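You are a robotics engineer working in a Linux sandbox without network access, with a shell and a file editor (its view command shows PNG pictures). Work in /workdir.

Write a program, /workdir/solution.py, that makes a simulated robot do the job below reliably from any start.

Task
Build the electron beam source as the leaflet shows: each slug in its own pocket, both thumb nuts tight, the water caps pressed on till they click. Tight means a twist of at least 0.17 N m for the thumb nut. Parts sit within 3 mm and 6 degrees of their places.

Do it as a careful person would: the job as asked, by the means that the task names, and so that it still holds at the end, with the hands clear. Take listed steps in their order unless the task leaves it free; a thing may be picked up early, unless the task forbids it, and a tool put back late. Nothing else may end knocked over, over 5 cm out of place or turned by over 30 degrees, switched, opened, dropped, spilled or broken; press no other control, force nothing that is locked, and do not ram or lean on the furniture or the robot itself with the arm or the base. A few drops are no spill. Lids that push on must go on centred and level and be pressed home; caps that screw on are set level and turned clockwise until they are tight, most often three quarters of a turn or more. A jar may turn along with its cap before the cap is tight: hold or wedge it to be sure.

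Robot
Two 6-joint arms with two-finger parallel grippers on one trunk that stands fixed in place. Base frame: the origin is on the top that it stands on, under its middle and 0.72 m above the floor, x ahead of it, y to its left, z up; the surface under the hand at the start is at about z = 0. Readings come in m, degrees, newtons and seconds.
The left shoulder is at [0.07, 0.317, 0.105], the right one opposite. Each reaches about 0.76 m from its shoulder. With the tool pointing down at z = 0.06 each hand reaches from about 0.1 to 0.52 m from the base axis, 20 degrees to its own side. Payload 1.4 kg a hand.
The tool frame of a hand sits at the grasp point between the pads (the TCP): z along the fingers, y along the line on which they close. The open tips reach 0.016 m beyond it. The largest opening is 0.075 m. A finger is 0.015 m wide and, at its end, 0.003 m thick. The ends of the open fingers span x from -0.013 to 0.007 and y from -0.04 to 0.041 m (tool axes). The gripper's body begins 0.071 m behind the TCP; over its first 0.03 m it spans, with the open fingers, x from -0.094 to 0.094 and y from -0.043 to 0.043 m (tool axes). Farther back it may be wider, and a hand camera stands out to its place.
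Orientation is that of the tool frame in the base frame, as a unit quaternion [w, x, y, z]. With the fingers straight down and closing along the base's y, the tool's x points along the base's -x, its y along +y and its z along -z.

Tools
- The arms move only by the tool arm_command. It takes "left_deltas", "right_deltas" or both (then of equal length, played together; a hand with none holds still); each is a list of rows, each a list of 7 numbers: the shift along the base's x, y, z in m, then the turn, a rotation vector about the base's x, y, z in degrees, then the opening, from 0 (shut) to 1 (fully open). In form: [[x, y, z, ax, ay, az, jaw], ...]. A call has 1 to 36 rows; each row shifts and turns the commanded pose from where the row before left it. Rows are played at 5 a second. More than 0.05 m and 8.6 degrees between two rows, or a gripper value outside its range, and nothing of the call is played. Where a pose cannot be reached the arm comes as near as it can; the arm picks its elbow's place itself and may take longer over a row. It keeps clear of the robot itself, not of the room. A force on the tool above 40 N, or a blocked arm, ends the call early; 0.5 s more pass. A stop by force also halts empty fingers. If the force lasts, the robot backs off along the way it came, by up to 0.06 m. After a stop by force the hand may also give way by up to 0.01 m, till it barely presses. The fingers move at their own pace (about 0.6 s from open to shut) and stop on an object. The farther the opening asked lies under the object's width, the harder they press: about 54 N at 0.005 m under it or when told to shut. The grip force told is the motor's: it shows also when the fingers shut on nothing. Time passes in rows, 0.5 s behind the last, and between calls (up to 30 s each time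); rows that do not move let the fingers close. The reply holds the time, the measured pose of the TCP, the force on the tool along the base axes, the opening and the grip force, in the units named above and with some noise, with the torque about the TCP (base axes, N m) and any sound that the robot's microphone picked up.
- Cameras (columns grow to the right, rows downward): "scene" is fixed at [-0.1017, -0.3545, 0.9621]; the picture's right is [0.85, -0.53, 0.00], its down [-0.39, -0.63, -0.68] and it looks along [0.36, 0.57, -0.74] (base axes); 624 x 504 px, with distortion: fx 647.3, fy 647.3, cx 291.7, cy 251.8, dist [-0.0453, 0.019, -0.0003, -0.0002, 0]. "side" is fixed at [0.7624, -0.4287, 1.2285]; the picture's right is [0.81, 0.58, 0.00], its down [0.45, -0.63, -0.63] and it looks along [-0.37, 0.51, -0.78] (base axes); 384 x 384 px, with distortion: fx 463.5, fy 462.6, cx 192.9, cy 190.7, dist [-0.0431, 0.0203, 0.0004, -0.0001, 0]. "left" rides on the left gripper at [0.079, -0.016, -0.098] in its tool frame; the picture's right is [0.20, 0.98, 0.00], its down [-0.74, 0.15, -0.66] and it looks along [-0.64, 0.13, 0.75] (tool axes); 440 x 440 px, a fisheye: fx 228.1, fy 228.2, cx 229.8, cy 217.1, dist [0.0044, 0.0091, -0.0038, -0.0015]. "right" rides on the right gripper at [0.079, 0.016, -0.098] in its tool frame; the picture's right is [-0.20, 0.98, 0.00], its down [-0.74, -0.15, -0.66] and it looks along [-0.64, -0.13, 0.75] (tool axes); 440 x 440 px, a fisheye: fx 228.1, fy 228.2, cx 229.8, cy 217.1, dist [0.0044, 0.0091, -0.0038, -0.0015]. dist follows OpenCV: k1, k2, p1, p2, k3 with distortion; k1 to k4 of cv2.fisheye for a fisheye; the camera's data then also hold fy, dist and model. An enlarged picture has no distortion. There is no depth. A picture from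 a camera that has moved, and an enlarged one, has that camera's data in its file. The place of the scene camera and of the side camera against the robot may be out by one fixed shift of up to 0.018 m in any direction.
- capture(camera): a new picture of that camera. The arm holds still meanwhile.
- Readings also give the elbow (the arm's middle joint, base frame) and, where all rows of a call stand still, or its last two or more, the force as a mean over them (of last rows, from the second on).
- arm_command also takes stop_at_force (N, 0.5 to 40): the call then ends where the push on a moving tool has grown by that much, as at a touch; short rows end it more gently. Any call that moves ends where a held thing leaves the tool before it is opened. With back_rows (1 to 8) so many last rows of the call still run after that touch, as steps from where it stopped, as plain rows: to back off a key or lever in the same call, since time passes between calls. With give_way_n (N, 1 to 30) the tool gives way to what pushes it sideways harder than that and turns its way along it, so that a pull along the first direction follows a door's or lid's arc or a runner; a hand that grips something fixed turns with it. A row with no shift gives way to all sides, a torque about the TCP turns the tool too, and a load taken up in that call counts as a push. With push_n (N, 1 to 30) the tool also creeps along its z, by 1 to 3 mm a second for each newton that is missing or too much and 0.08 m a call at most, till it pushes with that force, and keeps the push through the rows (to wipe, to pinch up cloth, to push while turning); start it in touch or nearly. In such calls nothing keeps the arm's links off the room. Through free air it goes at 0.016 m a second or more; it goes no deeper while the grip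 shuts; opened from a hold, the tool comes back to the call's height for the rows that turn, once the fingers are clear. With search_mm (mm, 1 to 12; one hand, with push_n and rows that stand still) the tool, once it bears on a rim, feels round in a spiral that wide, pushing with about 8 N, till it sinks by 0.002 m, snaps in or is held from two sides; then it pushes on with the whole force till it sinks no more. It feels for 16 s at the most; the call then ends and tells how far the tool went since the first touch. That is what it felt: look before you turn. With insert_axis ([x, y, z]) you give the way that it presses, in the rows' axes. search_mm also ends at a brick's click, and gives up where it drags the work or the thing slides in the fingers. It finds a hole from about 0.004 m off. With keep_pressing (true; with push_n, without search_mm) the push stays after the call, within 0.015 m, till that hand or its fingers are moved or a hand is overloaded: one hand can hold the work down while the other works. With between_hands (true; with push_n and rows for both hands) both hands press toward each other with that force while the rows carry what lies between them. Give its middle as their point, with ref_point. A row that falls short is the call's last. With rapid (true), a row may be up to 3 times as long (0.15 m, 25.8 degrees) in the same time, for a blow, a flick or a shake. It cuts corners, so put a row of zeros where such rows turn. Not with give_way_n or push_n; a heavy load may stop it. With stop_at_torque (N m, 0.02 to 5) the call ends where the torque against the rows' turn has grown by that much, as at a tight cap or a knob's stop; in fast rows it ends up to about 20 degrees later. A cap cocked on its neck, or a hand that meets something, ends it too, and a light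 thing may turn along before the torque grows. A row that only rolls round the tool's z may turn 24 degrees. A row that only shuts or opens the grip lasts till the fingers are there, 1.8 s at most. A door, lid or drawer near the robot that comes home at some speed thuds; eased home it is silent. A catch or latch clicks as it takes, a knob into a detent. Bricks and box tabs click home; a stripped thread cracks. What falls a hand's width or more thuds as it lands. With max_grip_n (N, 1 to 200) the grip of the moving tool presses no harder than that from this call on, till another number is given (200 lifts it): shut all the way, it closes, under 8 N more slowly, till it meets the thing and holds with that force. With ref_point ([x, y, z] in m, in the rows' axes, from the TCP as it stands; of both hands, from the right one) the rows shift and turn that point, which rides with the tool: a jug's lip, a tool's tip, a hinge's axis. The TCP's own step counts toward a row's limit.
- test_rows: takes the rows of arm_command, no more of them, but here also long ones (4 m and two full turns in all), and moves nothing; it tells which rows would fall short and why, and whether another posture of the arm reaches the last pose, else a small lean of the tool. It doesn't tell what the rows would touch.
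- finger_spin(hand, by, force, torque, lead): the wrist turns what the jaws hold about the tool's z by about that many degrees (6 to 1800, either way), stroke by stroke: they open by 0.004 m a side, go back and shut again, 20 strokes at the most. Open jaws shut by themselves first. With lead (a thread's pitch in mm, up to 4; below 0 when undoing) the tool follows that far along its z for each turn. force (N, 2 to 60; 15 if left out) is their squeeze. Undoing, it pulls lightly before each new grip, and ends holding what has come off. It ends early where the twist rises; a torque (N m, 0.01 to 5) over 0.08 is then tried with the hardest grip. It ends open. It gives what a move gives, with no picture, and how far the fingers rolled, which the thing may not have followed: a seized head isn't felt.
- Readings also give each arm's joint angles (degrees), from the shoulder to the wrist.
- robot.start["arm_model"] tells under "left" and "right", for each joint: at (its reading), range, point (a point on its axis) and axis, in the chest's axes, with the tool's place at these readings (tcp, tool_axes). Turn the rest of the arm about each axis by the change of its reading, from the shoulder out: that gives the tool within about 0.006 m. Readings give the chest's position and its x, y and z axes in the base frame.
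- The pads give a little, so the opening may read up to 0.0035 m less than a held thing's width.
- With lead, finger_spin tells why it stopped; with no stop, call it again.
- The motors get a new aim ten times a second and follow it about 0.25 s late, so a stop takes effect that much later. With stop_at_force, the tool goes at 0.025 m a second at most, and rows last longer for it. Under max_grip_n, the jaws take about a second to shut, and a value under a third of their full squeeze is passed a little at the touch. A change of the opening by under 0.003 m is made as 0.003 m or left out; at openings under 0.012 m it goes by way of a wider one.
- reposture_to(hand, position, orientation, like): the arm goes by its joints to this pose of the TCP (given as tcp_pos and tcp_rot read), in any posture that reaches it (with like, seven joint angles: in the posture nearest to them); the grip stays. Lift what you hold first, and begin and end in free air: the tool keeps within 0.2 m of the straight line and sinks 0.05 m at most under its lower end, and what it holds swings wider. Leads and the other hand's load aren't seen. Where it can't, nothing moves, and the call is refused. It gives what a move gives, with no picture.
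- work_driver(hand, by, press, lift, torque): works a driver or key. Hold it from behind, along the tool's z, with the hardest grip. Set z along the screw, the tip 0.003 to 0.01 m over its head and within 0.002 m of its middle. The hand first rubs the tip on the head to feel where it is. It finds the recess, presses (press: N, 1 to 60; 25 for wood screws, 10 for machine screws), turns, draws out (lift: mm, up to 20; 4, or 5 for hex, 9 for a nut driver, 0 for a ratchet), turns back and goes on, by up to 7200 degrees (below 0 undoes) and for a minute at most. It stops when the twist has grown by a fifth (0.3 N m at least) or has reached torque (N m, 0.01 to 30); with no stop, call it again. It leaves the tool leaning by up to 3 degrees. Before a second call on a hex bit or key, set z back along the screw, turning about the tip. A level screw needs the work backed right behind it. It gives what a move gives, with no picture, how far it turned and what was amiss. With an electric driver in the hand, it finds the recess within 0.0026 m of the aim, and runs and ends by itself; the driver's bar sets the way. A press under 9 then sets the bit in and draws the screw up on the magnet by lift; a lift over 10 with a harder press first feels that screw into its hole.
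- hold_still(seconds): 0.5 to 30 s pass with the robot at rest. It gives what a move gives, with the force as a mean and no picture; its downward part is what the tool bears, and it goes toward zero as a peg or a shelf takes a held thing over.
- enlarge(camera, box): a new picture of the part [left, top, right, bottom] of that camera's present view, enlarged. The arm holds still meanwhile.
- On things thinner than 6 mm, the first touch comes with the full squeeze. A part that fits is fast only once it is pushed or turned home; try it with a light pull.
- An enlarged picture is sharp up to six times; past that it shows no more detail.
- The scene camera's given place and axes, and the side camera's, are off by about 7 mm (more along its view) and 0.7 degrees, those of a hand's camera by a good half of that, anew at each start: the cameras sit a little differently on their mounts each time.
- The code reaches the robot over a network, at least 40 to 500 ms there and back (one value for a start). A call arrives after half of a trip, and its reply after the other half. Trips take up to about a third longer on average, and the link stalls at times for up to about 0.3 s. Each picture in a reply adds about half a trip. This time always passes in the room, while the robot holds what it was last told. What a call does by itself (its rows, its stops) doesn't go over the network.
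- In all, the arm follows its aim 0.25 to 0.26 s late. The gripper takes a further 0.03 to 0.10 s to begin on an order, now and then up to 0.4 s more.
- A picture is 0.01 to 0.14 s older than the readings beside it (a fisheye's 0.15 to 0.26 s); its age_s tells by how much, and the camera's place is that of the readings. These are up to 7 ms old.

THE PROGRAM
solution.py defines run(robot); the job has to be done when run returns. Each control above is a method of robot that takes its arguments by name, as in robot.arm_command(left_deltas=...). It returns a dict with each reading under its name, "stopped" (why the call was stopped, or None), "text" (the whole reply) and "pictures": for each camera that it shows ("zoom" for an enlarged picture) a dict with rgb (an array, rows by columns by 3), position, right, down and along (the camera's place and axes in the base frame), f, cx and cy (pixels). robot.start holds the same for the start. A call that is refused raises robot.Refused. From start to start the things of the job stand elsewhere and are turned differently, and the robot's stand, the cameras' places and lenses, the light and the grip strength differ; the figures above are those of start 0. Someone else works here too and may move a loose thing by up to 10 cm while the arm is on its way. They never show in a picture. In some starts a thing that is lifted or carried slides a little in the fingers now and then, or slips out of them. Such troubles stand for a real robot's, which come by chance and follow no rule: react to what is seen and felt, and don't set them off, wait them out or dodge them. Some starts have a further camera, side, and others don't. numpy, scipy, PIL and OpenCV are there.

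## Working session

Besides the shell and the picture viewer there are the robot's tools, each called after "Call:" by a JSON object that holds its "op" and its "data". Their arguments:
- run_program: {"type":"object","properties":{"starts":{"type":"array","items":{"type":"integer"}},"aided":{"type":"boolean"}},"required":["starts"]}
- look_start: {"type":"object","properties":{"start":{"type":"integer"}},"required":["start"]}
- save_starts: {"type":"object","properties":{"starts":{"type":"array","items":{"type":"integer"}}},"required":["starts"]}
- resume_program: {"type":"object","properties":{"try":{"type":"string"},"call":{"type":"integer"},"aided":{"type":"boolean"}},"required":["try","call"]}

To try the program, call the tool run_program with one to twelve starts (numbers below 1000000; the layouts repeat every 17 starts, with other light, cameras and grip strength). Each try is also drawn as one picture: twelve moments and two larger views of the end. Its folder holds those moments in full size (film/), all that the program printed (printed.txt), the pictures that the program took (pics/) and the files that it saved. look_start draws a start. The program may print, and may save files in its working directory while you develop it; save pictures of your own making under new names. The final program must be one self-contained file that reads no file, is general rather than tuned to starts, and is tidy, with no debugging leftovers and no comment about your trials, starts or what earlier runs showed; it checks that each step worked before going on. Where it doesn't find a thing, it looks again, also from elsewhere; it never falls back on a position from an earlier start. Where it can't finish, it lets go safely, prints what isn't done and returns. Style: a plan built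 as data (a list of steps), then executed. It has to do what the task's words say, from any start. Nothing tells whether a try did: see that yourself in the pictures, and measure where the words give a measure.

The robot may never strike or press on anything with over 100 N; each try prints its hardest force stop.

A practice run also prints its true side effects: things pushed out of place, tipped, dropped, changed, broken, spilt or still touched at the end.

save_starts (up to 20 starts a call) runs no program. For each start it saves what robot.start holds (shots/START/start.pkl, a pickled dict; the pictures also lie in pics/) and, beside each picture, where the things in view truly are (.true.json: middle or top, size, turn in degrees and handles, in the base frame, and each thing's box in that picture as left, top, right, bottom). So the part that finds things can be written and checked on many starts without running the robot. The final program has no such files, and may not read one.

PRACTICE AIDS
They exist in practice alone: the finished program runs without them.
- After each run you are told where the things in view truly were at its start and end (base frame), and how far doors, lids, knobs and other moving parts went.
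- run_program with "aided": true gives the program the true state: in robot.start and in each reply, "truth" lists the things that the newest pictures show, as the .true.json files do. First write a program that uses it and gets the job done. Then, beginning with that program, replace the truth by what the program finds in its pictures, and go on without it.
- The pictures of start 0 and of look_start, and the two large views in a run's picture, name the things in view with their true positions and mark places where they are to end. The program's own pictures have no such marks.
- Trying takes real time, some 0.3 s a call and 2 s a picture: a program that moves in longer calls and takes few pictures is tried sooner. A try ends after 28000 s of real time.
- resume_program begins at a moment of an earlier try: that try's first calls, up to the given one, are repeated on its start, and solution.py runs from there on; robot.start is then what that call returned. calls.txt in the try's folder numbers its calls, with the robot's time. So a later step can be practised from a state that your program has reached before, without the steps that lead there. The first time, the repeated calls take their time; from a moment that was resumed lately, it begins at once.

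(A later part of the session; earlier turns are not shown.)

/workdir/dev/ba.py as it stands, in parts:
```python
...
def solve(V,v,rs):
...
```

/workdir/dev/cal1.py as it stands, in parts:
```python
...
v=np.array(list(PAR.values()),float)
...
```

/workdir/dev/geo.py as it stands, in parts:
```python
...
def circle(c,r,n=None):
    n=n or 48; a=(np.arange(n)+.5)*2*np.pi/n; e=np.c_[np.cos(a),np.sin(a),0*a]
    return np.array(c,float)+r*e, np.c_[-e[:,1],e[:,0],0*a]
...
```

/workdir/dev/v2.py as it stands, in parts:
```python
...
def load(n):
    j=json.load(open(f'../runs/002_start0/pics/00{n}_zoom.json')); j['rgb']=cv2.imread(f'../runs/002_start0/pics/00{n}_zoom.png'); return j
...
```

View /workdir/pics/a.png

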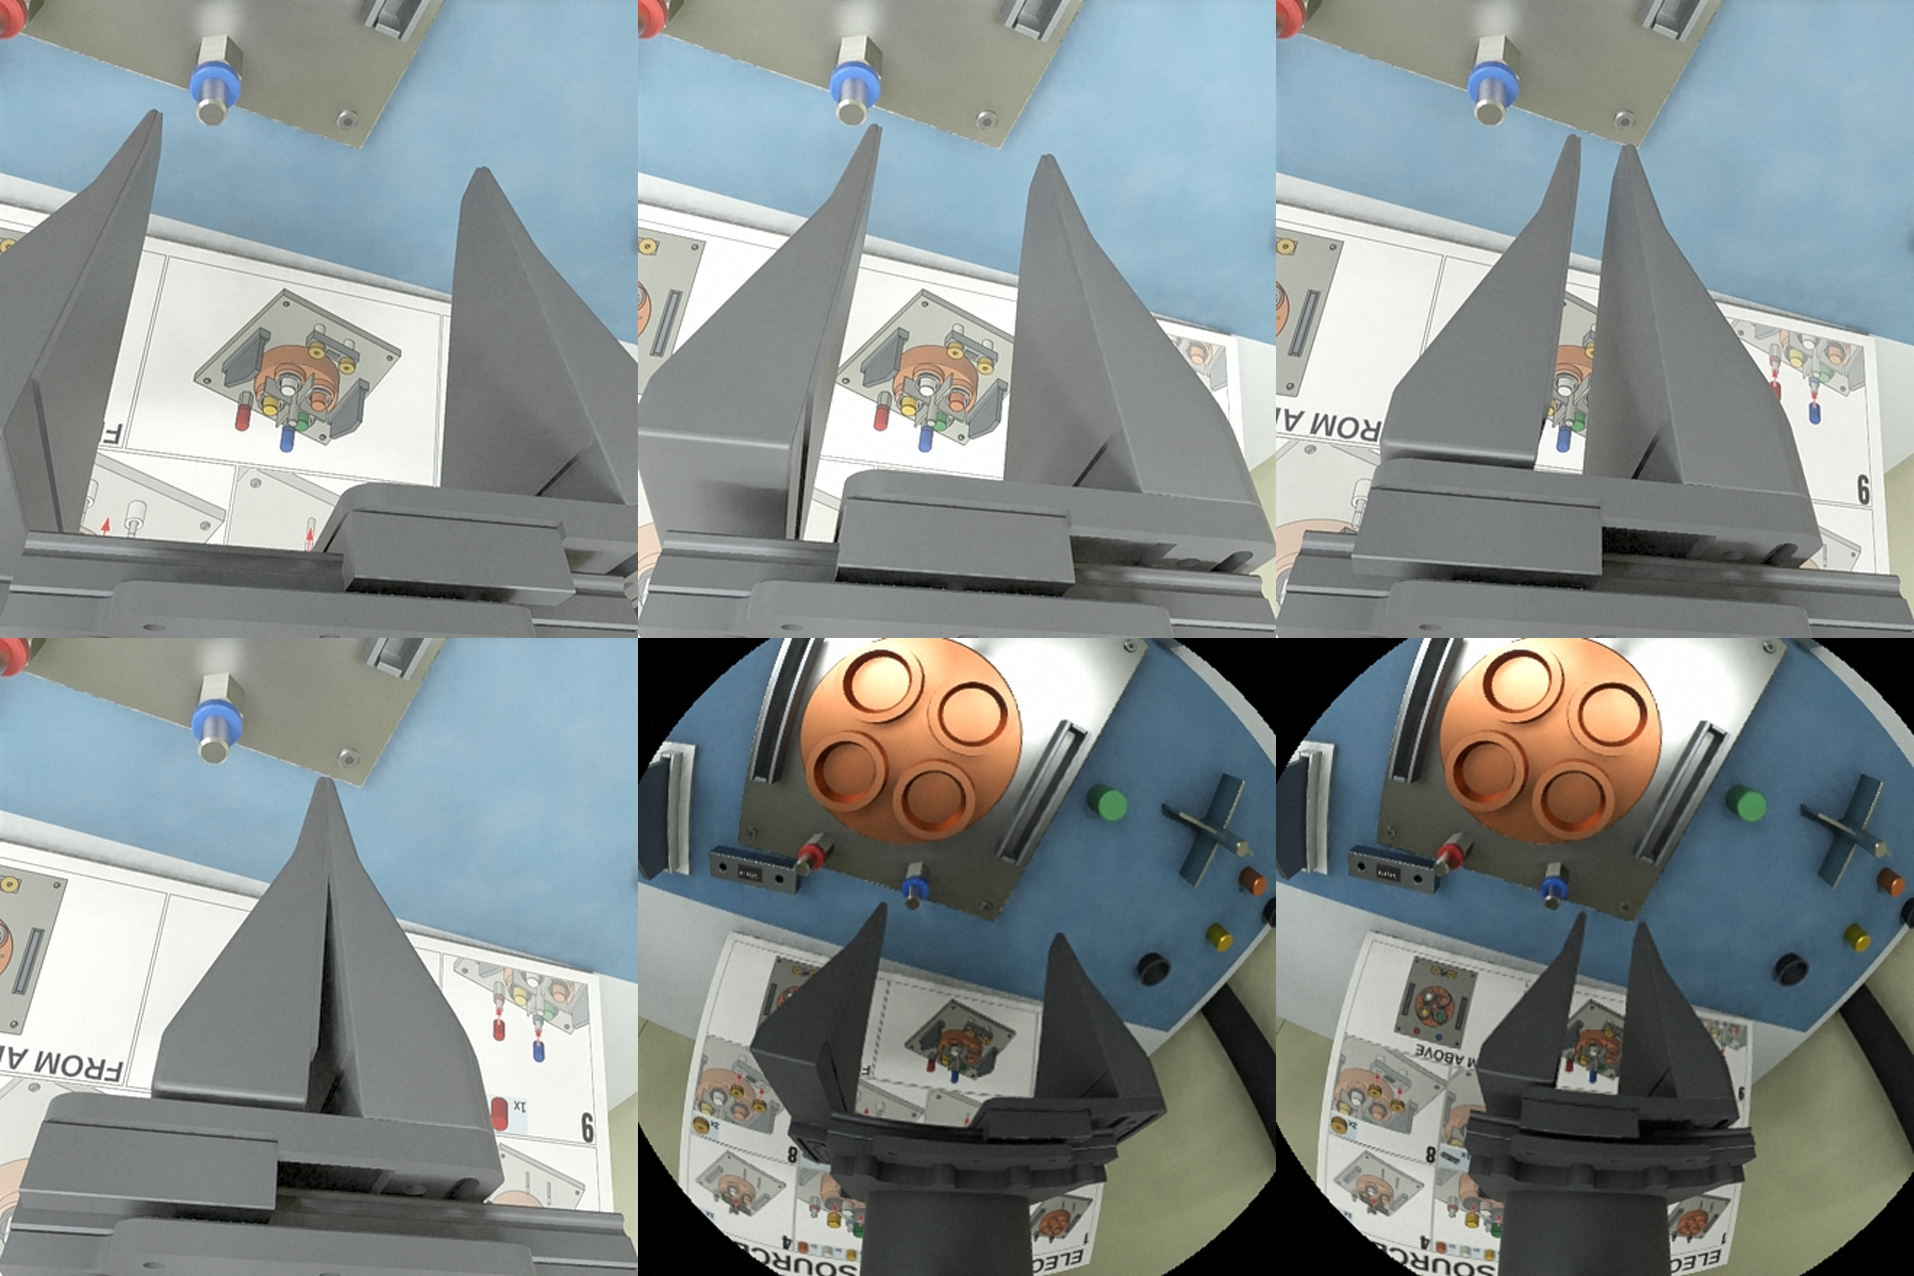

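```bash
mkdir -p /workdir/src; cd /workdir/src; cat > a_geometry.py <<'E'
"""Builds the electron beam source that the leaflet shows.

Lengths are in mm and angles in degrees. The world frame lies on the bench under the middle of the
source's base plate. Things are found by fitting their edges to pictures, and the plate serves as
the reference against which the cameras and the arms are calibrated while they work.
"""
from collections import namedtuple
from dataclasses import dataclass
from functools import lru_cache

import cv2
import numpy as np
from scipy.spatial import ConvexHull
from scipy.spatial.transform import Rotation


class Trouble(Exception):
    """Something did not go as intended."""


# ------------------------------------------------------------------------------------------ poses

def rot(axis, degrees):
    """Turns (4 x 4) about 'x', 'y' or 'z'; takes one angle or an array of them."""
    angle = np.radians(degrees)
    i, j = {'x': (1, 2), 'y': (2, 0), 'z': (0, 1)}[axis]
    out = np.zeros(np.shape(angle) + (4, 4)) + np.eye(4)
    out[..., i, i] = out[..., j, j] = np.cos(angle)
    out[..., j, i], out[..., i, j] = np.sin(angle), -np.sin(angle)
    return out


def shift(x=0.0, y=0.0, z=0.0):
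    out = np.eye(4)
    out[:3, 3] = x, y, z
    return out


def twist(v):
    """The pose with the shift v[:3] and the rotation vector v[3:]."""
    out = shift(*v[:3])
    out[:3, :3] = cv2.Rodrigues(np.radians(np.asarray(v[3:], float)))[0]
    return out


def untwist(pose):
    return np.r_[pose[:3, 3], Rotation.from_matrix(pose[:3, :3]).as_rotvec(degrees=True)]


def step_between(a, b):
    """Shift and turn, along the outer axes, that lead from pose a to pose b."""
    return np.r_[b[:3, 3] - a[:3, 3], untwist(b @ inv(a))[3:]]


def stepped(pose, step):
    out = twist(np.r_[0, 0, 0, step[3:]]) @ pose
    out[:3, 3] = pose[:3, 3] + step[:3]
    return out


def moved(pose, points):
    """Points (n x 3) under one pose or under an array of poses."""
    return np.asarray(points) @ np.swapaxes(pose[..., :3, :3], -1, -2) + pose[..., None, :3, 3]


def frame(right, down, along, position):
    out = shift(*position)
    out[:3, :3] = Rotation.from_matrix(np.transpose([right, down, along])).as_matrix()
    return out


def tilt(pose):
    return np.degrees(np.arccos(np.clip(pose[2, 2], -1, 1)))


def heading(vector):
    return np.degrees(np.arctan2(vector[1], vector[0]))


def spread(*sigmas):
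    return np.diag(np.square(np.array(sigmas, float)))


def grid(*axes):
    return np.stack(np.meshgrid(*axes, indexing='ij'), -1).reshape(-1, len(axes)).astype(float)


def unit(v):
    return v / (norm(v, axis=-1, keepdims=True) + 1e-12)


inv, norm = np.linalg.inv, np.linalg.norm


# ----------------------------------------------------------------------------------------- shapes

def line(a, b, pitch):
    """Rows of point, direction and a nudge out of the material, along a straight edge."""
    a, b = np.array(a, float), np.array(b, float)
    count = max(2, int(norm(b - a) / pitch))
    points = a + (np.arange(count)[:, None] + 0.5) / count * (b - a)
    return np.c_[points, np.tile(unit(b - a), (count, 1)), np.zeros((count, 3))]


class Lines:
    """Edges with no body behind them."""

    def __init__(self, *paths, pitch=2.0):
        self.fixed = np.vstack([line(a, b, pitch) for path in paths for a, b in zip(path, path[1:])])

    def edges(self, eye):
        return self.fixed


class Hull:
    """A convex body."""

    def __init__(self, corners, pitch=2.0):
        self.corners = np.array(corners, float)
        hull = ConvexHull(self.corners)
        self.planes = np.unique(hull.equations.round(5), axis=0)
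        rows = [np.zeros((0, 9))]
        for i, others in enumerate(hull.neighbors):
            for k, j in enumerate(others):
                if pitch and j > i and hull.equations[i, :3] @ hull.equations[j, :3] < 0.97:
                    rows.append(line(*self.corners[np.delete(hull.simplices[i], k)], pitch))
        self.fixed = np.vstack(rows)

    def edges(self, eye):
        return self.fixed

    def hides(self, points, eye):
        near = points @ self.planes[:, :3].T + self.planes[:, 3] + 0.15
        rate = (eye - points) @ self.planes[:, :3].T + 1e-9
        crossing = -near / rate
        return np.where(rate < 0, crossing, 0).max(1).clip(0) < np.where(rate > 0, crossing, 1).min(1).clip(None, 1)

    def distance(self, points):
        return (points @ self.planes[:, :3].T + self.planes[:, 3]).max(1)


def block(xs, ys, zs, pitch=2.0):
    return Hull(grid(xs, ys, zs), pitch)


class Lathe:
    """A round, upright body. Its outline (r, z) runs outward and down, with the air on its left."""

    def __init__(self, outline, x=0.0, y=0.0, pitch=1.5):
        self.outline, self.at, self.pitch = np.array(outline, float), np.array([x, y, 0.0]), pitch
        self.normals = unit(np.diff(self.outline, axis=0))[:, ::-1] * [-1, 1]
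        self.radius, self.bottom, self.top = self.outline[:, 0].max(), *np.sort(self.outline[:, 1])[[0, -1]]
        self.corners = self.at + grid([-self.radius, self.radius], [-self.radius, self.radius], [self.bottom, self.top])
        rows = [np.zeros((0, 9))]
        for k, (r, z) in enumerate(self.outline):
            if r > 0 and pitch:
                count = max(12, int(2 * np.pi * r / pitch))
                angle = (np.arange(count) + 0.5) * 2 * np.pi / count
                c, s, one = np.cos(angle), np.sin(angle), np.ones(count)
                out, up = 0.15 * unit(self.normals[max(k - 1, 0):k + 1].sum(0))
                rows.append(np.c_[x + r * c, y + r * s, z * one, -s, c, 0 * one, out * c, out * s, up * one])
        self.fixed = np.vstack(rows)

    def edges(self, eye):
        """The circles, and the sides where they turn away from the eye."""
        rows, eye = [self.fixed], eye - self.at
        for (r0, z0), (r1, z1), (out, up) in zip(self.outline, self.outline[1:], self.normals):
            cosine = (r0 - up * (eye[2] - z0) / out) / (norm(eye[:2]) + 1e-9) if out > 0.9 else 2
            if self.pitch and abs(cosine) < 1 and z0 - z1 > 3:
                for angle in np.arctan2(eye[1], eye[0]) + np.array([-1, 1]) * np.arccos(cosine):
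                    way = np.array([np.cos(angle), np.sin(angle), 0])
                    side = line(self.at + r0 * way + [0, 0, z0], self.at + r1 * way + [0, 0, z1], self.pitch)
                    side[:, 6:] = 0.15 * way
                    rows.append(side)
        return np.vstack(rows)

    def hides(self, points, eye):
        p, d = points - self.at, eye - points + 1e-9
        pp, pd, dd = (p[:, :2] ** 2).sum(1), (p[:, :2] * d[:, :2]).sum(1), (d[:, :2] ** 2).sum(1)
        hidden = np.zeros(len(p), bool)
        for (r0, z0), (r1, z1) in zip(self.outline, self.outline[1:]):
            if abs(z1 - z0) < 1e-6:
                t = (z0 - p[:, 2]) / d[:, 2]
                square = pp + 2 * t * pd + t * t * dd
                hidden |= (t > 0) & (t < 1) & ((square - r0 * r0) * (square - r1 * r1) <= 0)
                continue
            slope = (r1 - r0) / (z1 - z0)
            radius, rate = r0 + slope * (p[:, 2] - z0), slope * d[:, 2]
            a, b = dd - rate * rate + 1e-9, pd - radius * rate
            square = b * b - a * (pp - radius * radius)
            for root in (-1, 1):
                t = (root * np.sqrt(np.abs(square)) - b) / a
                z = p[:, 2] + t * d[:, 2]
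                hidden |= (square > 0) & (t > 0) & (t < 1) & ((z - z0) * (z - z1) <= 0)
        return hidden

    def distance(self, points):
        out = (norm(points[:, :2] - self.at[:2], axis=1) - self.radius).clip(0)
        up = np.maximum(points[:, 2] - self.top, self.bottom - points[:, 2])
        return np.where(out > 0, np.hypot(out, up.clip(0)), up)


class Shape:
    """A rigid thing, made of bodies and bare edges."""

    def __init__(self, *pieces):
        self.pieces = pieces
        self.bodies = [piece for piece in pieces if not isinstance(piece, Lines)]
        self.bounds = [(b.corners.mean(0), norm(b.corners - b.corners.mean(0), axis=1).max()) for b in self.bodies]
        self.corners = np.vstack([body.corners for body in self.bodies])
        self.low, self.high = self.corners.min(0), self.corners.max(0)
        self.middle = (self.low + self.high) / 2

    def edges(self, eye):
        """The edges that the thing does not itself hide from the eye."""
        rows = np.vstack([piece.edges(eye) for piece in self.pieces])
        return rows[~self.hides(rows[:, :3] + rows[:, 6:], eye)]

    def hides(self, points, eye):
        hidden, rays = np.zeros(len(points), bool), unit(points - eye)
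        for body, (middle, radius) in zip(self.bodies, self.bounds):
            way = middle - eye
            near = np.flatnonzero(~hidden & (way @ way - (rays @ way) ** 2 < radius ** 2))
            if len(near):
                hidden[near] = body.hides(points[near], eye)
        return hidden

    def distance(self, points):
        return np.min([body.distance(points) for body in self.bodies], axis=0)


class Thing:
    """A shape at a pose."""

    def __init__(self, shape, pose):
        self.shape, self.pose = shape, pose

    @property
    def middle(self):
        return moved(self.pose, [self.shape.middle])[0]

    @property
    def corners(self):
        return moved(self.pose, self.shape.corners)

    def hides(self, points, eye):
        back = inv(self.pose)
        return self.shape.hides(moved(back, points), moved(back, [eye])[0])

    def gaps(self, points, radii, cap):
        """How far balls are from the thing; anything over cap is given as cap."""
        local, out = moved(inv(self.pose), points), np.full(len(points), float(cap))
        near = np.maximum(self.shape.low - local, local - self.shape.high).max(1) - radii < cap
        if near.any():
            out[near] = np.minimum(self.shape.distance(local[near]) - radii[near], cap)
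        return out


class Balls:
    """Balls that wrap an arm."""

    def __init__(self, middles, radii):
        self.middles, self.radii = middles, radii

    def hides(self, points, eye):
        ways = self.middles - eye
        along = np.clip(unit(points - eye) @ ways.T, 0, norm(points - eye, axis=1)[:, None])
        return ((ways ** 2).sum(1) - 2 * along * (unit(points - eye) @ ways.T) + along ** 2 < self.radii ** 2).any(1)

    def gaps(self, points, radii, cap):
        squares = (points ** 2).sum(1)[:, None] - 2 * points @ self.middles.T + (self.middles ** 2).sum(1)
        return np.minimum((np.sqrt(squares.clip(0)) - self.radii).min(1) - radii, cap)


E
cat > c_vision.py <<'E'
# ----------------------------------------------------------------------------------------- vision

Fit = namedtuple('Fit', 'pose cover score share')


class View:
    """An enlarged picture, the pose of its camera and the things that may stand in its way."""

    def __init__(self, picture, camera, screens=()):
        self.rgb, self.f = np.asarray(picture['rgb']), picture['f']
        self.centre = np.array([picture['cx'], picture['cy']]) - 0.5
        self.size = np.array(self.rgb.shape[1::-1])
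        self.camera, self.screens = camera, list(screens)
        self.tones = 100 * np.sqrt(self.rgb.astype(np.float32) / 255 + 0.02)
        self.cache = {}

    @property
    def eye(self):
        return self.camera[:3, 3]

    def project(self, points):
        local = moved(inv(self.camera), points)
        return self.f * local[..., :2] / np.maximum(local[..., 2:], 1e-3) + self.centre

    def sees(self, points, but=None):
        pixels = self.project(points)
        seen = ((pixels > 2) & (pixels < self.size - 3)).all(1)
        for screen in self.screens:
            if screen is not but and seen.any():
                seen[seen] = ~screen.hides(points[seen], self.eye)
        return seen

    def field(self, blur):
        """Squared gradients as complex numbers (twice the angle), in units of the picture's grain."""
        level = int(round(2 * np.log2(max(blur, 0.8) / 0.8)))
        if level not in self.cache:
            sigma = 0.8 * 2 ** (level / 2)
            smooth = cv2.GaussianBlur(self.tones, (0, 0), sigma)
            gx, gy = (cv2.Sobel(smooth, -1, i, 1 - i, scale=sigma / 6.4) for i in (1, 0))
            field = np.dstack([(gx * gx - gy * gy).sum(2), (2 * gx * gy).sum(2)])
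            floor = np.clip(6 * np.percentile(norm(field[::3, ::3], axis=2), 35), 0.3, 2.5)
            self.cache[level] = (field / floor).astype(np.float32)
        return self.cache[level]

    def across(self, pixels, normals, blur, soft=False):
        """How strongly edges with these normals show at these pixels."""
        field = self.field(blur)
        if soft:
            field = field / (1 + norm(field, axis=2, keepdims=True))
        flat = pixels.reshape(len(pixels), -1, 2).astype(np.float32)
        found = np.vstack([cv2.remap(field, flat[i:i + 30000], None, cv2.INTER_LINEAR)
                           for i in range(0, len(flat), 30000)]).reshape(pixels.shape)
        nx, ny = normals[..., 0], normals[..., 1]
        return found[..., 0] * (nx * nx - ny * ny) + found[..., 1] * 2 * nx * ny

    def normals(self, points, directions):
        along = unit(self.project(points + 0.2 * directions) - self.project(points))
        return along[..., ::-1] * [1, -1]

    def trace(self, pose, edges):
        """Pixels and normals of edge points, and how the pixels move with a twist of the pose."""
        points = moved(pose, edges[:, :3])
        pixels = self.project(points)
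        rates = np.stack([(self.project(points + 0.01 * pose[:3, k]) - pixels) / 0.01 for k in range(3)], -1)
        rates = np.concatenate([rates, np.radians(np.cross(edges[:, None, :3], rates))], -1)
        return pixels, self.normals(points, edges[:, 3:6] @ pose[:3, :3].T), rates

    def edges_of(self, shape, pose, but=None):
        """The edges in sight, and their share of those that face the camera."""
        edges = shape.edges(moved(inv(pose), [self.eye])[0])
        seen = self.sees(moved(pose, edges[:, :3] + 3 * edges[:, 6:]), but)
        return edges[seen], seen.mean()

    def peaks(self, pixels, normals, width):
        """Offsets and strengths of the edges met along each normal."""
        stride = max(0.75, width / 3)
        offsets = stride * np.arange(-9, 10)
        profile = np.sqrt(self.across(pixels[:, None] + offsets[:, None] * normals[:, None],
                                      normals[:, None], 0.8 * stride).clip(0))
        a, b, c = profile[:, :-2], profile[:, 1:-1], profile[:, 2:]
        strength = (b >= a) * (b > c) * (b > 0.7) * b * b / (1.5 + b * b)
        return offsets[1:-1] + stride * np.clip(0.5 * (a - c) / np.minimum(a - 2 * b + c, -1e-6), -1, 1), strength

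    def colour(self, points):
        """Hue (degrees), saturation and brightness at those of the points that are in sight."""
        pixels = self.project(points[self.sees(points)]).round().astype(int)
        if len(pixels) < 4:
            return None
        mean = np.median(self.rgb[pixels[:, 1], pixels[:, 0]], axis=0).astype(np.float32) / 255
        return cv2.cvtColor(mean[None, None], cv2.COLOR_RGB2HSV)[0, 0]


def best_cells(scores, places, apart, count):
    """Indices of the highest scores, no two of them closer together than apart."""
    scores, chosen = scores.copy(), []
    while len(chosen) < count and len(scores) and scores.max() > -np.inf:
        chosen.append(int(scores.argmax()))
        scores[norm(places - places[chosen[-1]], axis=1) < apart] = -np.inf
    return chosen


def refine(shape, start, prior, views, pose, width, but):
    """Draws the shape's edges onto those of the pictures, from width pixels off down to under one."""
    weight, widths = inv(prior), np.geomspace(max(width, 1.5), 0.7, 4 + int(2 * np.log2(max(width, 1))))
    for k, width in enumerate(widths):
        if k in (0, len(widths) - 2):
            edges, shares = zip(*(view.edges_of(shape, pose, but) for view in views))
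            if sum(map(len, edges)) < 12:
                return Fit(start, prior, 0.0, 0.0)
        rows = []
        for view, seen in zip(views, edges):
            if len(seen):
                pixels, normals, rates = view.trace(pose, seen)
                scale = view.f / norm(moved(pose, seen[:, :3]) - view.eye, axis=1)
                rows.append((np.einsum('ni,nij->nj', normals, rates), *view.peaks(pixels, normals, width), scale))
        rates, offsets, strength, scale = (np.concatenate(column) for column in zip(*rows))
        slack = np.sqrt(width ** 2 + (0.12 * scale) ** 2)[:, None]
        trust = min(1.0, 60 / len(rates)) / (0.5 * slack[:, 0]) ** 2
        before, change = untwist(inv(start) @ pose), np.zeros(6)
        for _ in range(3):
            misses = (offsets - (rates @ change)[:, None]) / slack
            belief = strength * np.exp(-0.5 * misses ** 2)
            belief /= belief.sum(1, keepdims=True) + 0.15
            information = weight + rates.T @ (rates * (trust * belief.sum(1))[:, None])
            change = np.linalg.solve(information, rates.T @ (trust * (belief * offsets).sum(1)) - weight @ before)
        pose = pose @ twist(change)
    score = (strength * np.exp(-0.25 * misses ** 2)).max(1).mean()
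    return Fit(pose, inv(information), float(score), float(max(shares)))


def fit(shape, start, prior, views, but=None, tries=2):
    """The pose near start at which the shape fits the views best; prior is the twist's covariance."""
    view = views[0]
    edges, _ = view.edges_of(shape, start, but)
    if len(edges) < 8:
        return refine(shape, start, prior, views, start, 4.0, but)
    pixels, normals, rates = view.trace(start, edges[::1 + len(edges) // 300])
    drift = rates.mean(0)
    cover = drift @ prior @ drift.T + np.eye(2)
    reach = 3 * np.sqrt(np.linalg.eigvalsh(cover).max())
    gain = prior @ drift.T @ inv(cover)
    warp = np.sqrt(np.einsum('nij,jk,nik->n', rates, prior - gain @ drift @ prior, rates).mean())
    stride = max(1.0, reach / 16, warp / 3)
    shifts = grid(*[np.arange(-np.ceil(reach / stride), np.ceil(reach / stride) + 1) * stride] * 2)
    odds = np.einsum('ni,ij,nj->n', shifts, inv(cover), shifts)
    shifts, odds = shifts[odds < 12], odds[odds < 12]
    scores = view.across(shifts[:, None] + pixels, normals, 0.8 * stride, soft=True).mean(1) - 0.003 * odds
    fits = [refine(shape, start, prior, views, start @ twist(gain @ shifts[k]), max(1.5 * stride, warp), but)
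            for k in best_cells(scores, shifts, 3 * stride, tries)]
    misfit = [untwist(inv(start) @ found.pose) for found in fits]
    return fits[int(np.argmax([f.score - 0.002 * v @ inv(prior) @ v for f, v in zip(fits, misfit)]))]


E
cat > b_models.py <<'E'
# ------------------------------------------------------------------------------- the kit's shapes

POCKETS = {(a, b): (15.0 + 25 * a, 25.0 * b) for a in (1, -1) for b in (1, -1)}


E
cat > ../dev/mk.py <<'E'
import sys,glob,os
os.chdir(os.path.dirname(os.path.abspath(__file__)))
src=''.join(open(f).read() for f in sorted(glob.glob('../src/[a-z]_*.py')))
open('core.py','w').write(src)
if len(sys.argv)>1:
    open('../solution.py','w').write(src+''.join('\n\n'+open(a).read() for a in sys.argv[1:] if a!='final'))
E
cd ../dev; python mk.py; cat cal3.py | head -50
```

```text
from lib0 import *
exec(open('kin.py').read())
exec([l for l in open('cal1.py') if l.startswith('CAM')][0])
from scipy.optimize import least_squares
np.set_printoptions(linewidth=200,suppress=True,precision=2)
out=pickle.load(open('cal.pkl','rb'))
def grav(side,q):
    p,R,(p2,p3,p4,W),R1,R4=fk(side,q,full=True)
    ms=[(1.3,(p2+p3)/2*1+(p3-p2)*.05,1),(1.0,(p3+p4)/2,2),(.45,(p4+W)/2,3),(.4,W,4),(.7,W+R@[0.005,0,.075],5)]
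    ax=[(p2,R1[:,1]),(p3,R1[:,1]),(p4,R1[:,1]),(W,R4[:,0]),(W,-R[:,2])]
    return np.r_[0,[sum(np.cross(c-o,[0,0,-9.81*m])@a for m,c,k in ms if k>=j+1) for j,(o,a) in enumerate(ax)]]

def campose(side,l,x,mode):
    q=l['q']; dq=np.radians(x[:6]).copy(); K=KC.copy()
    if 'g' in mode: dq+=np.radians(x[12:18])*l['g']
    if 'k' in mode: K[:7]+=x[18:25]*1e-3
    if 'b' in mode: dq+=np.radians(x[28:34])*np.tanh(l['g']/0.05)
    if 's' in mode: dq+=np.radians(x[34:40])*(q-np.radians([0,0,90,70,0,0]))
    p,R=fk(side,q+dq,K); tc,Rc=CAM[side]
    if 'o' in mode: p=p+x[25:28]*1e-3
    if 'f' in mode: p=p+(fk(side,q)[0]-p)*x[18]
    if 'r' in mode: p=p+Rz(q[0])@x[25:28]*1e-3
    global LAST; LAST=p
    return R@rvd(x[6:9])@Rc,p+R@(tc+x[9:12]*1e-3)
for k,L in out.items():
    side=k[1]; prev=L[0]['q']
    for l in L:
        l['g']=grav(side,l['q']); S=np.diag([np.pi/180]*3+[1e-3]*3); C=np.linalg.inv(S@l['H']@S)*1.0+np.diag([.05]*3+[.25]*3)**2; l['W']=np.linalg.cholesky(np.linalg.inv(C)).T
    for mode in ('o','f','r','of'):
        def err(x):
            E=[]
            for l in L:
                R,t=campose(side,l,x,mode); E.append(np.r_[logd(l['R']@R.T),(l['t']-t)*1000])
            return np.array(E)
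        f=lambda x:np.r_[np.concatenate([l['W']@e for l,e in zip(L,err(x))]),x*np.r_[[.3]*6,[2]*3,[.3]*3,[1]*6,[.3]*7,[.1]*3,[2]*6,[1]*6]]
        x=least_squares(f,np.zeros(40),max_nfev=3).x
        s=least_squares(f,x,loss='soft_l1',f_scale=2,max_nfev=6); x=s.x
        ex=np.concatenate([x[a:b] for c,a,b in(('o',25,28),('r',25,28),('f',18,19),('g',13,17),('k',18,25),('b',29,33),('s',34,40)) if c in mode]+[[]])
        print(k,mode,round(s.cost),np.median(np.abs(err(x)),0)*1.48,'dq',x[:6],'cam',x[6:12],ex)

        if mode=='o':
            st=pickle.load(open(f'../shots/{k[0]}/start.pkl','rb')); q=canon(side,st['arm_model'][side]['at']); campose(side,dict(q=q),x,mode); print('    start err',(LAST-fk(side,q)[0])*1000)
```

```bash
cd /workdir/dev; cat > dv.py <<'E'
from core import *
import pickle,json,time,sys,os
np.set_printoptions(linewidth=200,suppress=True,precision=2)
def camera_of(p,O=(0,0,0)): return frame(p['right'],p['down'],p['along'],np.array(p['position'])*1000-O)
def draw(view,shape,pose,s=1.5,im=None,col=(0,255,0),gamma=.75):
    if im is None: im=cv2.resize((255*(view.rgb[...,::-1]/255.)**gamma).astype(np.uint8),None,fx=s,fy=s,interpolation=cv2.INTER_CUBIC)
    if shape is None: return im
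    e,_=view.edges_of(shape,pose)
    for a in (view.project(moved(pose,e[:,:3]))+.5)*s-.5:
        cv2.circle(im,(int(a[0]*16),int(a[1]*16)),10,col,-1,cv2.LINE_AA,4)
    return im
def sheet(ims,n=3,name='a'):
    h=max(i.shape[0] for i in ims); w=max(i.shape[1] for i in ims)
    ims=[cv2.copyMakeBorder(i,0,h-i.shape[0],0,w-i.shape[1],0) for i in ims]
    while len(ims)%n: ims.append(ims[0]*0)
    cv2.imwrite(f'/workdir/pics/{name}.png',np.vstack([np.hstack(ims[i:i+n]) for i in range(0,len(ims),n)]))
def bundle(build,par,items,free,widths=(2,2,1.5,1.5,1,1,.8,.8),psig=2.0,offset=False):
    """items: [views,pose,prior,start,arg]"""
    par=dict(par); p0=dict(par); n=len(free)+2; off=np.zeros(2)
    for w in widths:
        H=np.zeros((n+6*len(items),)*2); b=np.zeros(len(H)); sc=[]
        for i,k in enumerate(free): H[i,i]+=1/psig**2; b[i]+=(p0[k]-par[k])/psig**2
        H[n-2,n-2]+=1 if offset else 1e9; H[n-1,n-1]+=1 if offset else 1e9
        cache={}
        for j,it in enumerate(items):
            views,pose,prior,start,arg=it; ix=np.r_[np.arange(n),n+6*j+np.arange(6)]
            for v in views:
                a=v.arg if hasattr(v,'arg') else arg
                if a not in cache: cache[a]=[build(par,a)]+[build({**par,k:par[k]+1e-3},a) for k in free]
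                S=cache[a]; eye=moved(inv(pose),[v.eye])[0]
                E=[np.vstack([p.edges(eye) for p in s.pieces]) for s in S]
                m=~S[0].hides(E[0][:,:3]+E[0][:,6:],eye)&v.sees(moved(pose,E[0][:,:3]))
                if m.sum()<5: continue
                u,nn,J=v.trace(pose,E[0][m]); scale=v.f/norm(moved(pose,E[0][m,:3])-v.eye,axis=1)
                Jp=[]
                for e in E[1:]:
                    d=((v.project(moved(pose,e[m,:3]))-u)*nn).sum(1)/1e-3 if len(e)==len(m) else 0*scale
                    Jp.append(np.where(np.abs(d)<10*scale,d,0))
                J=np.c_[np.array(Jp).T,nn,np.einsum('ni,nij->nj',nn,J)]
                ww=w*max(1,np.median(scale)/4)
                o,s=v.peaks(u,nn,ww); bel=s*np.exp(-.5*(o/ww)**2); sc.append(bel.max(1).mean()); bel/=bel.sum(1,keepdims=True)+.15
                H[np.ix_(ix,ix)]+=J.T@(J*bel.sum(1)[:,None])/ww**2; b[ix]+=J.T@(bel*o).sum(1)/ww**2
            s_=slice(n+6*j,n+6*j+6); H[s_,s_]+=inv(prior); b[s_]-=inv(prior)@untwist(inv(start)@pose)
        x=np.linalg.solve(H,b)
        for i,k in enumerate(free): par[k]+=x[i]
        off+=x[n-2:n]
        for j,it in enumerate(items):
            it[1]=it[1]@twist(x[n+6*j:n+6*j+6])
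            for v in it[0]: v.centre=v.centre+x[n-2:n]
    sd=np.sqrt(np.diag(inv(H)))
    print('score',round(np.mean(sc),3),'off',off,' '.join(f'{k}={par[k]:.2f}({sd[i]:.2f})' for i,k in enumerate(free)))
    return par
E
cat > pl.py <<'E'
from dv import *
def build(g,a=None):
    g=type('g',(),g); P=[]
    P.append(Lines([(g.L,g.W,g.T),(-g.L,g.W,g.T),(-g.L,-g.W,g.T),(g.L,-g.W,g.T),(g.L,g.W,g.T)],pitch=4.01))
    P.append(block([-g.Lb,g.Lb],[-g.Wb,g.Wb],[g.z0,g.T2],4.01))
    P.append(Lathe([(0,g.hz),(g.hr1,g.hz),(g.hr,g.hz1),(g.hr,g.T)],15,0,3.01))
    for a in (1,-1):
        for b in (1,-1):
            P.append(Lathe([(0,g.pf),(g.prb,g.pf),(g.pri,g.pz),(g.pro,g.pz),(g.prob,g.hz)],15+25*a,25*b,2.51))
            P.append(Lathe([(0,g.sz),(g.sr,g.sz),(g.sr,g.T)],a*g.sx,b*g.sy,3))
        P.append(Lathe([(0,g.stz),(g.srt,g.stz),(g.sr1,g.stz1),(g.sr1,g.T)],g.stx,a*g.sty,2.01))
        P.append(Lathe([(0,g.nz),(g.nrt,g.nz),(g.nr,g.nz1),(g.nr,g.cz),(g.cr,g.cz),(g.cr,g.cz1)],g.nx,a*g.ny,2.01))
        P.append(Hull([(g.nx+g.hxr*np.cos(t),a*g.ny+g.hxr*np.sin(t),z) for t in np.radians(np.arange(0,360,60)+g.hxa) for z in (g.T,g.cz1)],0))
        P.append(block([g.slx-g.sll,g.slx+g.sll],[a*g.sly-g.slw,a*g.sly+g.slw],[g.T,g.slz],4.01))
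        P.append(Lines(*[[(g.slx-45,a*g.sly+b*g.slwi,g.slz),(g.slx+45,a*g.sly+b*g.slwi,g.slz)] for b in(1,-1)],pitch=4.01))
    return Shape(*P)
par=dict(L=118.4,W=104,T=10,Lb=119.4,Wb=105,z0=0,T2=9,hz=40,hr1=59,hr=60,hz1=39,pf=40.7,prb=14.55,pri=16.9,pz=50,pro=21.5,prob=22.5,sz=12.3,sr=5,sx=107,sy=92,stz=54,srt=1.75,sr1=2.95,stz1=52.5,stx=-93,sty=26,nz=55,nrt=3.75,nr=4.9,nz1=54,cz=37.8,cr=8.4,cz1=33.5,nx=100,ny=35,hxr=8.5,hxa=0,slx=15,sll=49.5,sly=85,slw=8.5,slz=24.8,slwi=5.9)
if __name__=='__main__':
    S=build(par); items=[]; big=spread(12,12,12,2.5,2.5,2.5); t0=time.time()
    def add(ps,O):
        vs=[View(p,camera_of(p,O)) for p in ps]; f=fit(S,np.eye(4),big,vs[-1:]); f2=fit(S,f.pose,spread(1,1,1,.5,.5,.5),vs[::-1]); print(round(f.score,2),end=' ')
        if f.score>.3: items.append([vs,f2.pose,big*100,f2.pose,0])
    for d in pickle.load(open('../runs/005_start0/d.pkl','rb')): add([d['z'],d['z2']],[345,325,0])
    for s,y in ((1,25),(4,225)):
        for d in pickle.load(open(f'../runs/007_start{s}/d.pkl','rb'))[0][::3]: add([d['z']],[345,y,0])
    print(time.time()-t0,len(items))
    free=[k for k in par if k not in('T','hxr','hxa')]
    par=bundle(build,par,items,free,offset=True); S=build(par); json.dump(par,open('plate.json','w'))
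    sheet([draw(items[j][0][0],S,items[j][1]) for j in (0,5,9,14,20,38)])
E
python pl.py
```

```text
0.81 0.78 0.77 0.81 0.81 0.81 0.83 0.81 0.77 0.79 0.79 0.82 0.78 0.79 0.76 0.68 0.72 0.67 0.7 0.67 0.62 0.68 0.64 0.63 0.72 0.77 0.64 0.6 0.64 0.64 0.6 0.66 0.7 0.66 0.69 0.79 0.81 0.76 0.82 0.77 0.65 0.76 0.74 0.71 0.7 12.52570652961731 45
score 0.723 off [0.09 0.18] L=118.77(0.02) W=104.34(0.02) Lb=118.82(0.02) Wb=104.42(0.02) z0=-2.92(0.03) T2=9.75(0.02) hz=40.22(0.02) hr1=59.65(0.01) hr=59.83(0.01) hz1=39.77(0.02) pf=40.56(0.03) prb=14.57(0.01) pri=16.89(0.01) pz=49.66(0.02) pro=21.49(0.01) prob=22.38(0.01) sz=12.02(0.03) sr=4.28(0.01) sx=106.98(0.02) sy=92.10(0.02) stz=53.62(0.04) srt=1.84(0.02) sr1=2.77(0.01) stz1=53.63(0.05) stx=-93.05(0.02) sty=26.00(0.01) nz=54.89(0.05) nrt=3.85(0.02) nr=4.66(0.01) nz1=53.11(0.06) cz=37.80(0.04) cr=8.40(0.01) cz1=34.08(0.05) nx=99.77(0.02) ny=34.95(0.01) slx=14.91(0.02) sll=49.55(0.02) sly=84.97(0.01) slw=8.43(0.01) slz=24.49(0.02) slwi=5.87(0.01)
```

View /workdir/pics/a.png

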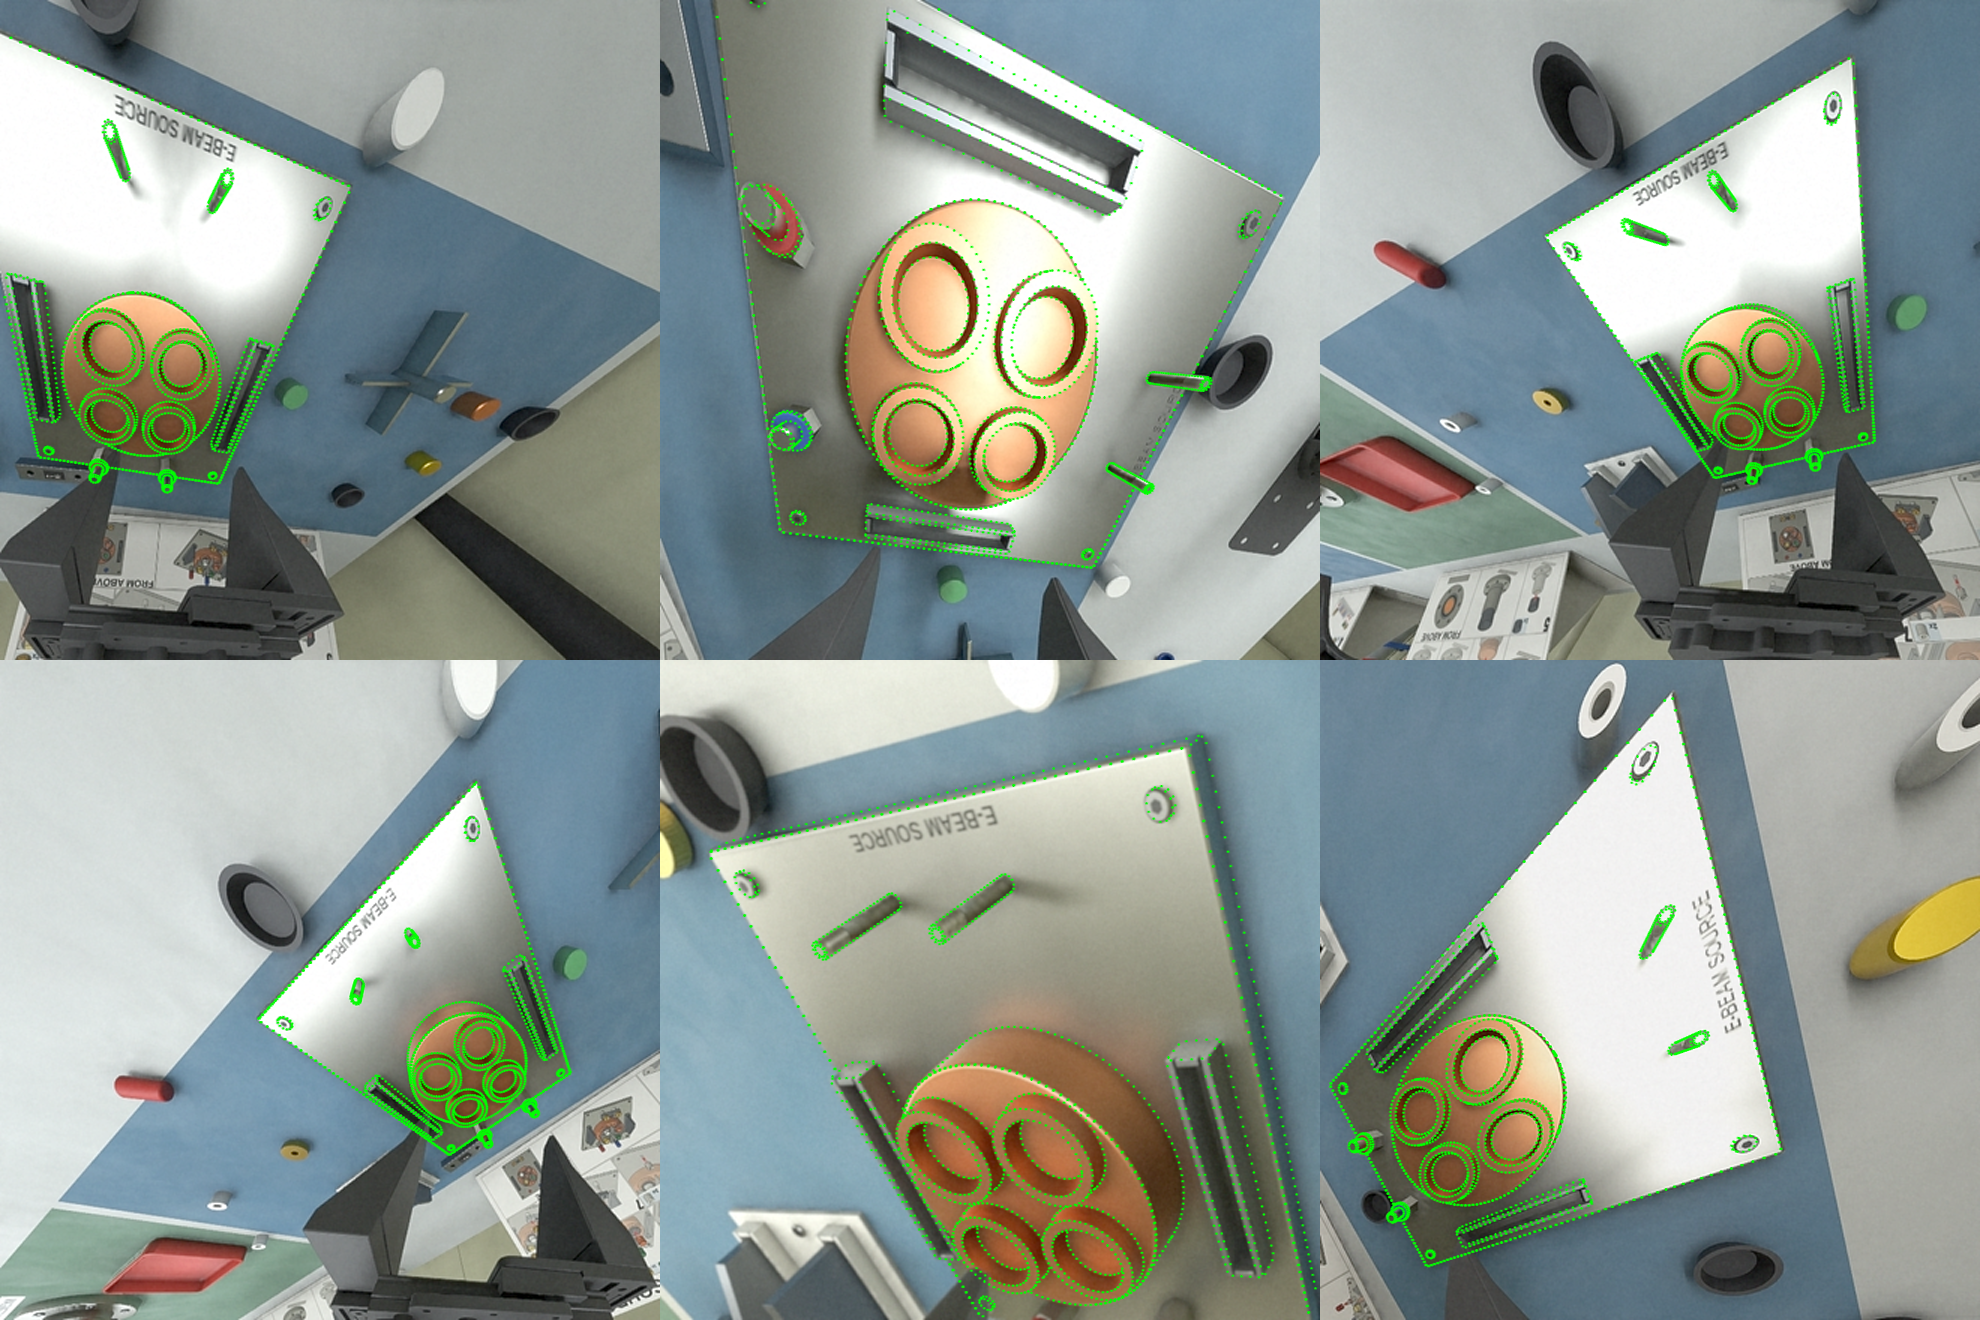

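```bash
cd /workdir/dev; cat > pt.py <<'E'
from dv import *
D,F=pickle.load(open('../runs/006_start0/d.pkl','rb'))
def G(g): return type('g',(),g)
def liner(g,a): g=G(g); return Shape(Lathe([(0,g.fz),(g.fr,g.fz),(g.ri,g.h),(g.ro,g.h),(g.rb,0),(0,0)]))
def slug(g,a): g=G(g); return Shape(Lathe([(0,g.h),(g.rt,g.h),(g.r,g.h1),(g.r,0),(0,0)],pitch=1.01))
def ins(g,a): g=G(g); return Shape(Lathe([(g.rb,0),(g.rb,g.zc),(g.rc,g.h),(g.r,g.h),(g.r,0)],pitch=.81))
def nut(g,a): g=G(g); return Shape(Lathe([(g.rb,0),(g.rb,g.h),(g.rt,g.h),(g.r,g.h1),(g.r,0)],pitch=1.01))
def cross(g,a): g=G(g); return Shape(block([-g.L,g.L],[-g.t,g.t],[0,g.h],2.03),block([-g.t,g.t],[-g.L,g.L],[0,g.h],2.03),Lathe([(0,g.H),(g.rt,g.H),(g.r,g.H1),(g.r,0)]))
def emit(g,a):
    g=G(g); c=lambda x:[(x+g.r*np.cos(t),g.r*np.sin(t),g.h) for t in np.linspace(0,2*np.pi,11)]
    return Shape(block([-g.L,g.L],[-g.W,g.W],[0,g.h],2.03),Lines(c(g.hx),c(-g.hx),[(g.a,g.b,g.h2),(-g.a,g.b,g.h2),(-g.a,-g.b,g.h2),(g.a,-g.b,g.h2),(g.a,g.b,g.h2)],pitch=2.03))
def cap(g,a): g=G(g); return Shape(Lathe([(0,g.h),(g.rt,g.h),(g.r,g.h1),(g.r,0),(g.rb,0),(g.rb,g.d),(0,g.d)],pitch=.81))
M=dict(liner=(liner,dict(fz=3,fr=12,ri=15.5,h=17,ro=18.5,rb=14),['fz','fr','ri','h','rb'],(15,16,17,18),shift(199,286,0)),
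 slug=(slug,dict(h=24,rt=10,r=11,h1=23),['h','rt','h1'],(19,20,21),shift(343,458,0)),
 ins=(ins,dict(rb=3.3,zc=16.5,rc=4.7,h=18,r=8),['rb','zc','rc','h'],(28,29),shift(305,-21,0)),
 nut=(nut,dict(rb=3.3,h=13,rt=12,r=12.5,h1=12.5),['rb','h','rt','h1'],(34,35),shift(317,106,0)),
 cross=(cross,dict(L=50,t=1.25,h=28,H=52,rt=5,r=6,H1=51),['t','h','H','rt','r','H1'],(22,23,24),shift(309,556,0)@rot('z',11)),
 emit=(emit,dict(L=40,W=11,h=12,r=3.6,hx=26,a=10,b=7,h2=12),['W','h','r','hx','a','b','h2'],(31,32,33),shift(485,235,0)@rot('z',-86)))
ims=[]
for k,(b,par,free,idx,T) in M.items():
    items=[]
    for i in idx:
        p=D[i]['z']; v=View(p,camera_of(p)); f=fit(b(par,0),T,spread(10,10,6,2,2,2),[v],tries=5); print(k,round(f.score,2),untwist(inv(T)@f.pose))
        items.append([[v],f.pose,spread(10,10,10,2,2,2),f.pose,0])
    par=bundle(b,par,items,free,widths=(4,3,3,2,2,1.5,1.5,1,1,1))
    ims+=[draw(it[0][0],b(par,0),it[1],1.1) for it in items[:2]]
sheet(ims,4)
E
python pt.py
```

```text
liner 0.84 [ 8.59 -3.67 -0.77 -2.1  -0.92  0.01]
liner 0.87 [ 2.26  1.52 -1.76 -1.44  0.09 -0.  ]
liner 0.88 [ 7.84 -8.44 -0.56 -2.77 -0.62 -0.24]
liner 0.93 [ 3.74 -1.82 -3.99 -2.68  1.15 -0.38]
score 0.939 off [0. 0.] fz=4.20(0.28) fr=11.97(0.03) ri=15.43(0.02) h=17.24(0.26) rb=13.90(0.09)
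slug 0.86 [ 8.85  4.62 -2.41 -1.13 -1.62  0.25]
slug 0.87 [ 1.4   5.49 -3.54 -1.07 -0.77 -0.01]
slug 0.91 [10.92  0.56 -1.5  -1.73 -2.09 -0.04]
score 0.907 off [ 0. -0.] h=22.78(0.17) rt=11.02(0.03) h1=22.76(0.22)
ins 0.81 [ 1.96 -6.44  3.02 -2.46  1.17  0.  ]
ins 0.79 [ 1.5   0.85  1.42 -1.9   1.25 -0.03]
score 0.863 off [ 0. -0.] rb=3.44(0.09) zc=16.92(0.22) rc=3.44(0.05) h=17.88(0.17)
nut 0.64 [ 6.   -7.84  0.48 -3.82 -2.54  0.09]
nut 0.69 [ 1.31  0.59  0.27  1.9  -2.09 -0.42]
score 0.843 off [-0. -0.] rb=3.31(0.04) h=11.71(0.11) rt=12.52(0.03) h1=11.69(0.11)
cross 0.63 [ 8.63  8.07 -3.37  0.43 -2.09 -0.73]
cross 0.51 [ 1.48  7.77 -4.36  0.26 -1.45 -0.74]
cross 0.66 [12.47  2.57 -3.34 -2.13 -3.31 -0.56]
score 0.764 off [-0. -0.] t=1.48(0.02) h=25.42(0.14) H=50.71(0.21) rt=6.72(0.06) r=6.76(0.04) H1=50.29(0.23)
emit 0.71 [ 1.43  6.85  2.04  0.08 -1.01 -0.44]
emit 0.71 [-6.12  4.3  -4.22  6.23  0.64 -0.72]
emit 0.76 [ 5.65  6.88  2.18 -0.61 -2.73 -0.91]
score 0.886 off [ 0. -0.] W=10.77(0.03) h=13.86(0.13) r=3.82(0.04) hx=26.03(0.06) a=11.11(0.08) b=6.02(0.05) h2=14.28(0.15)
```

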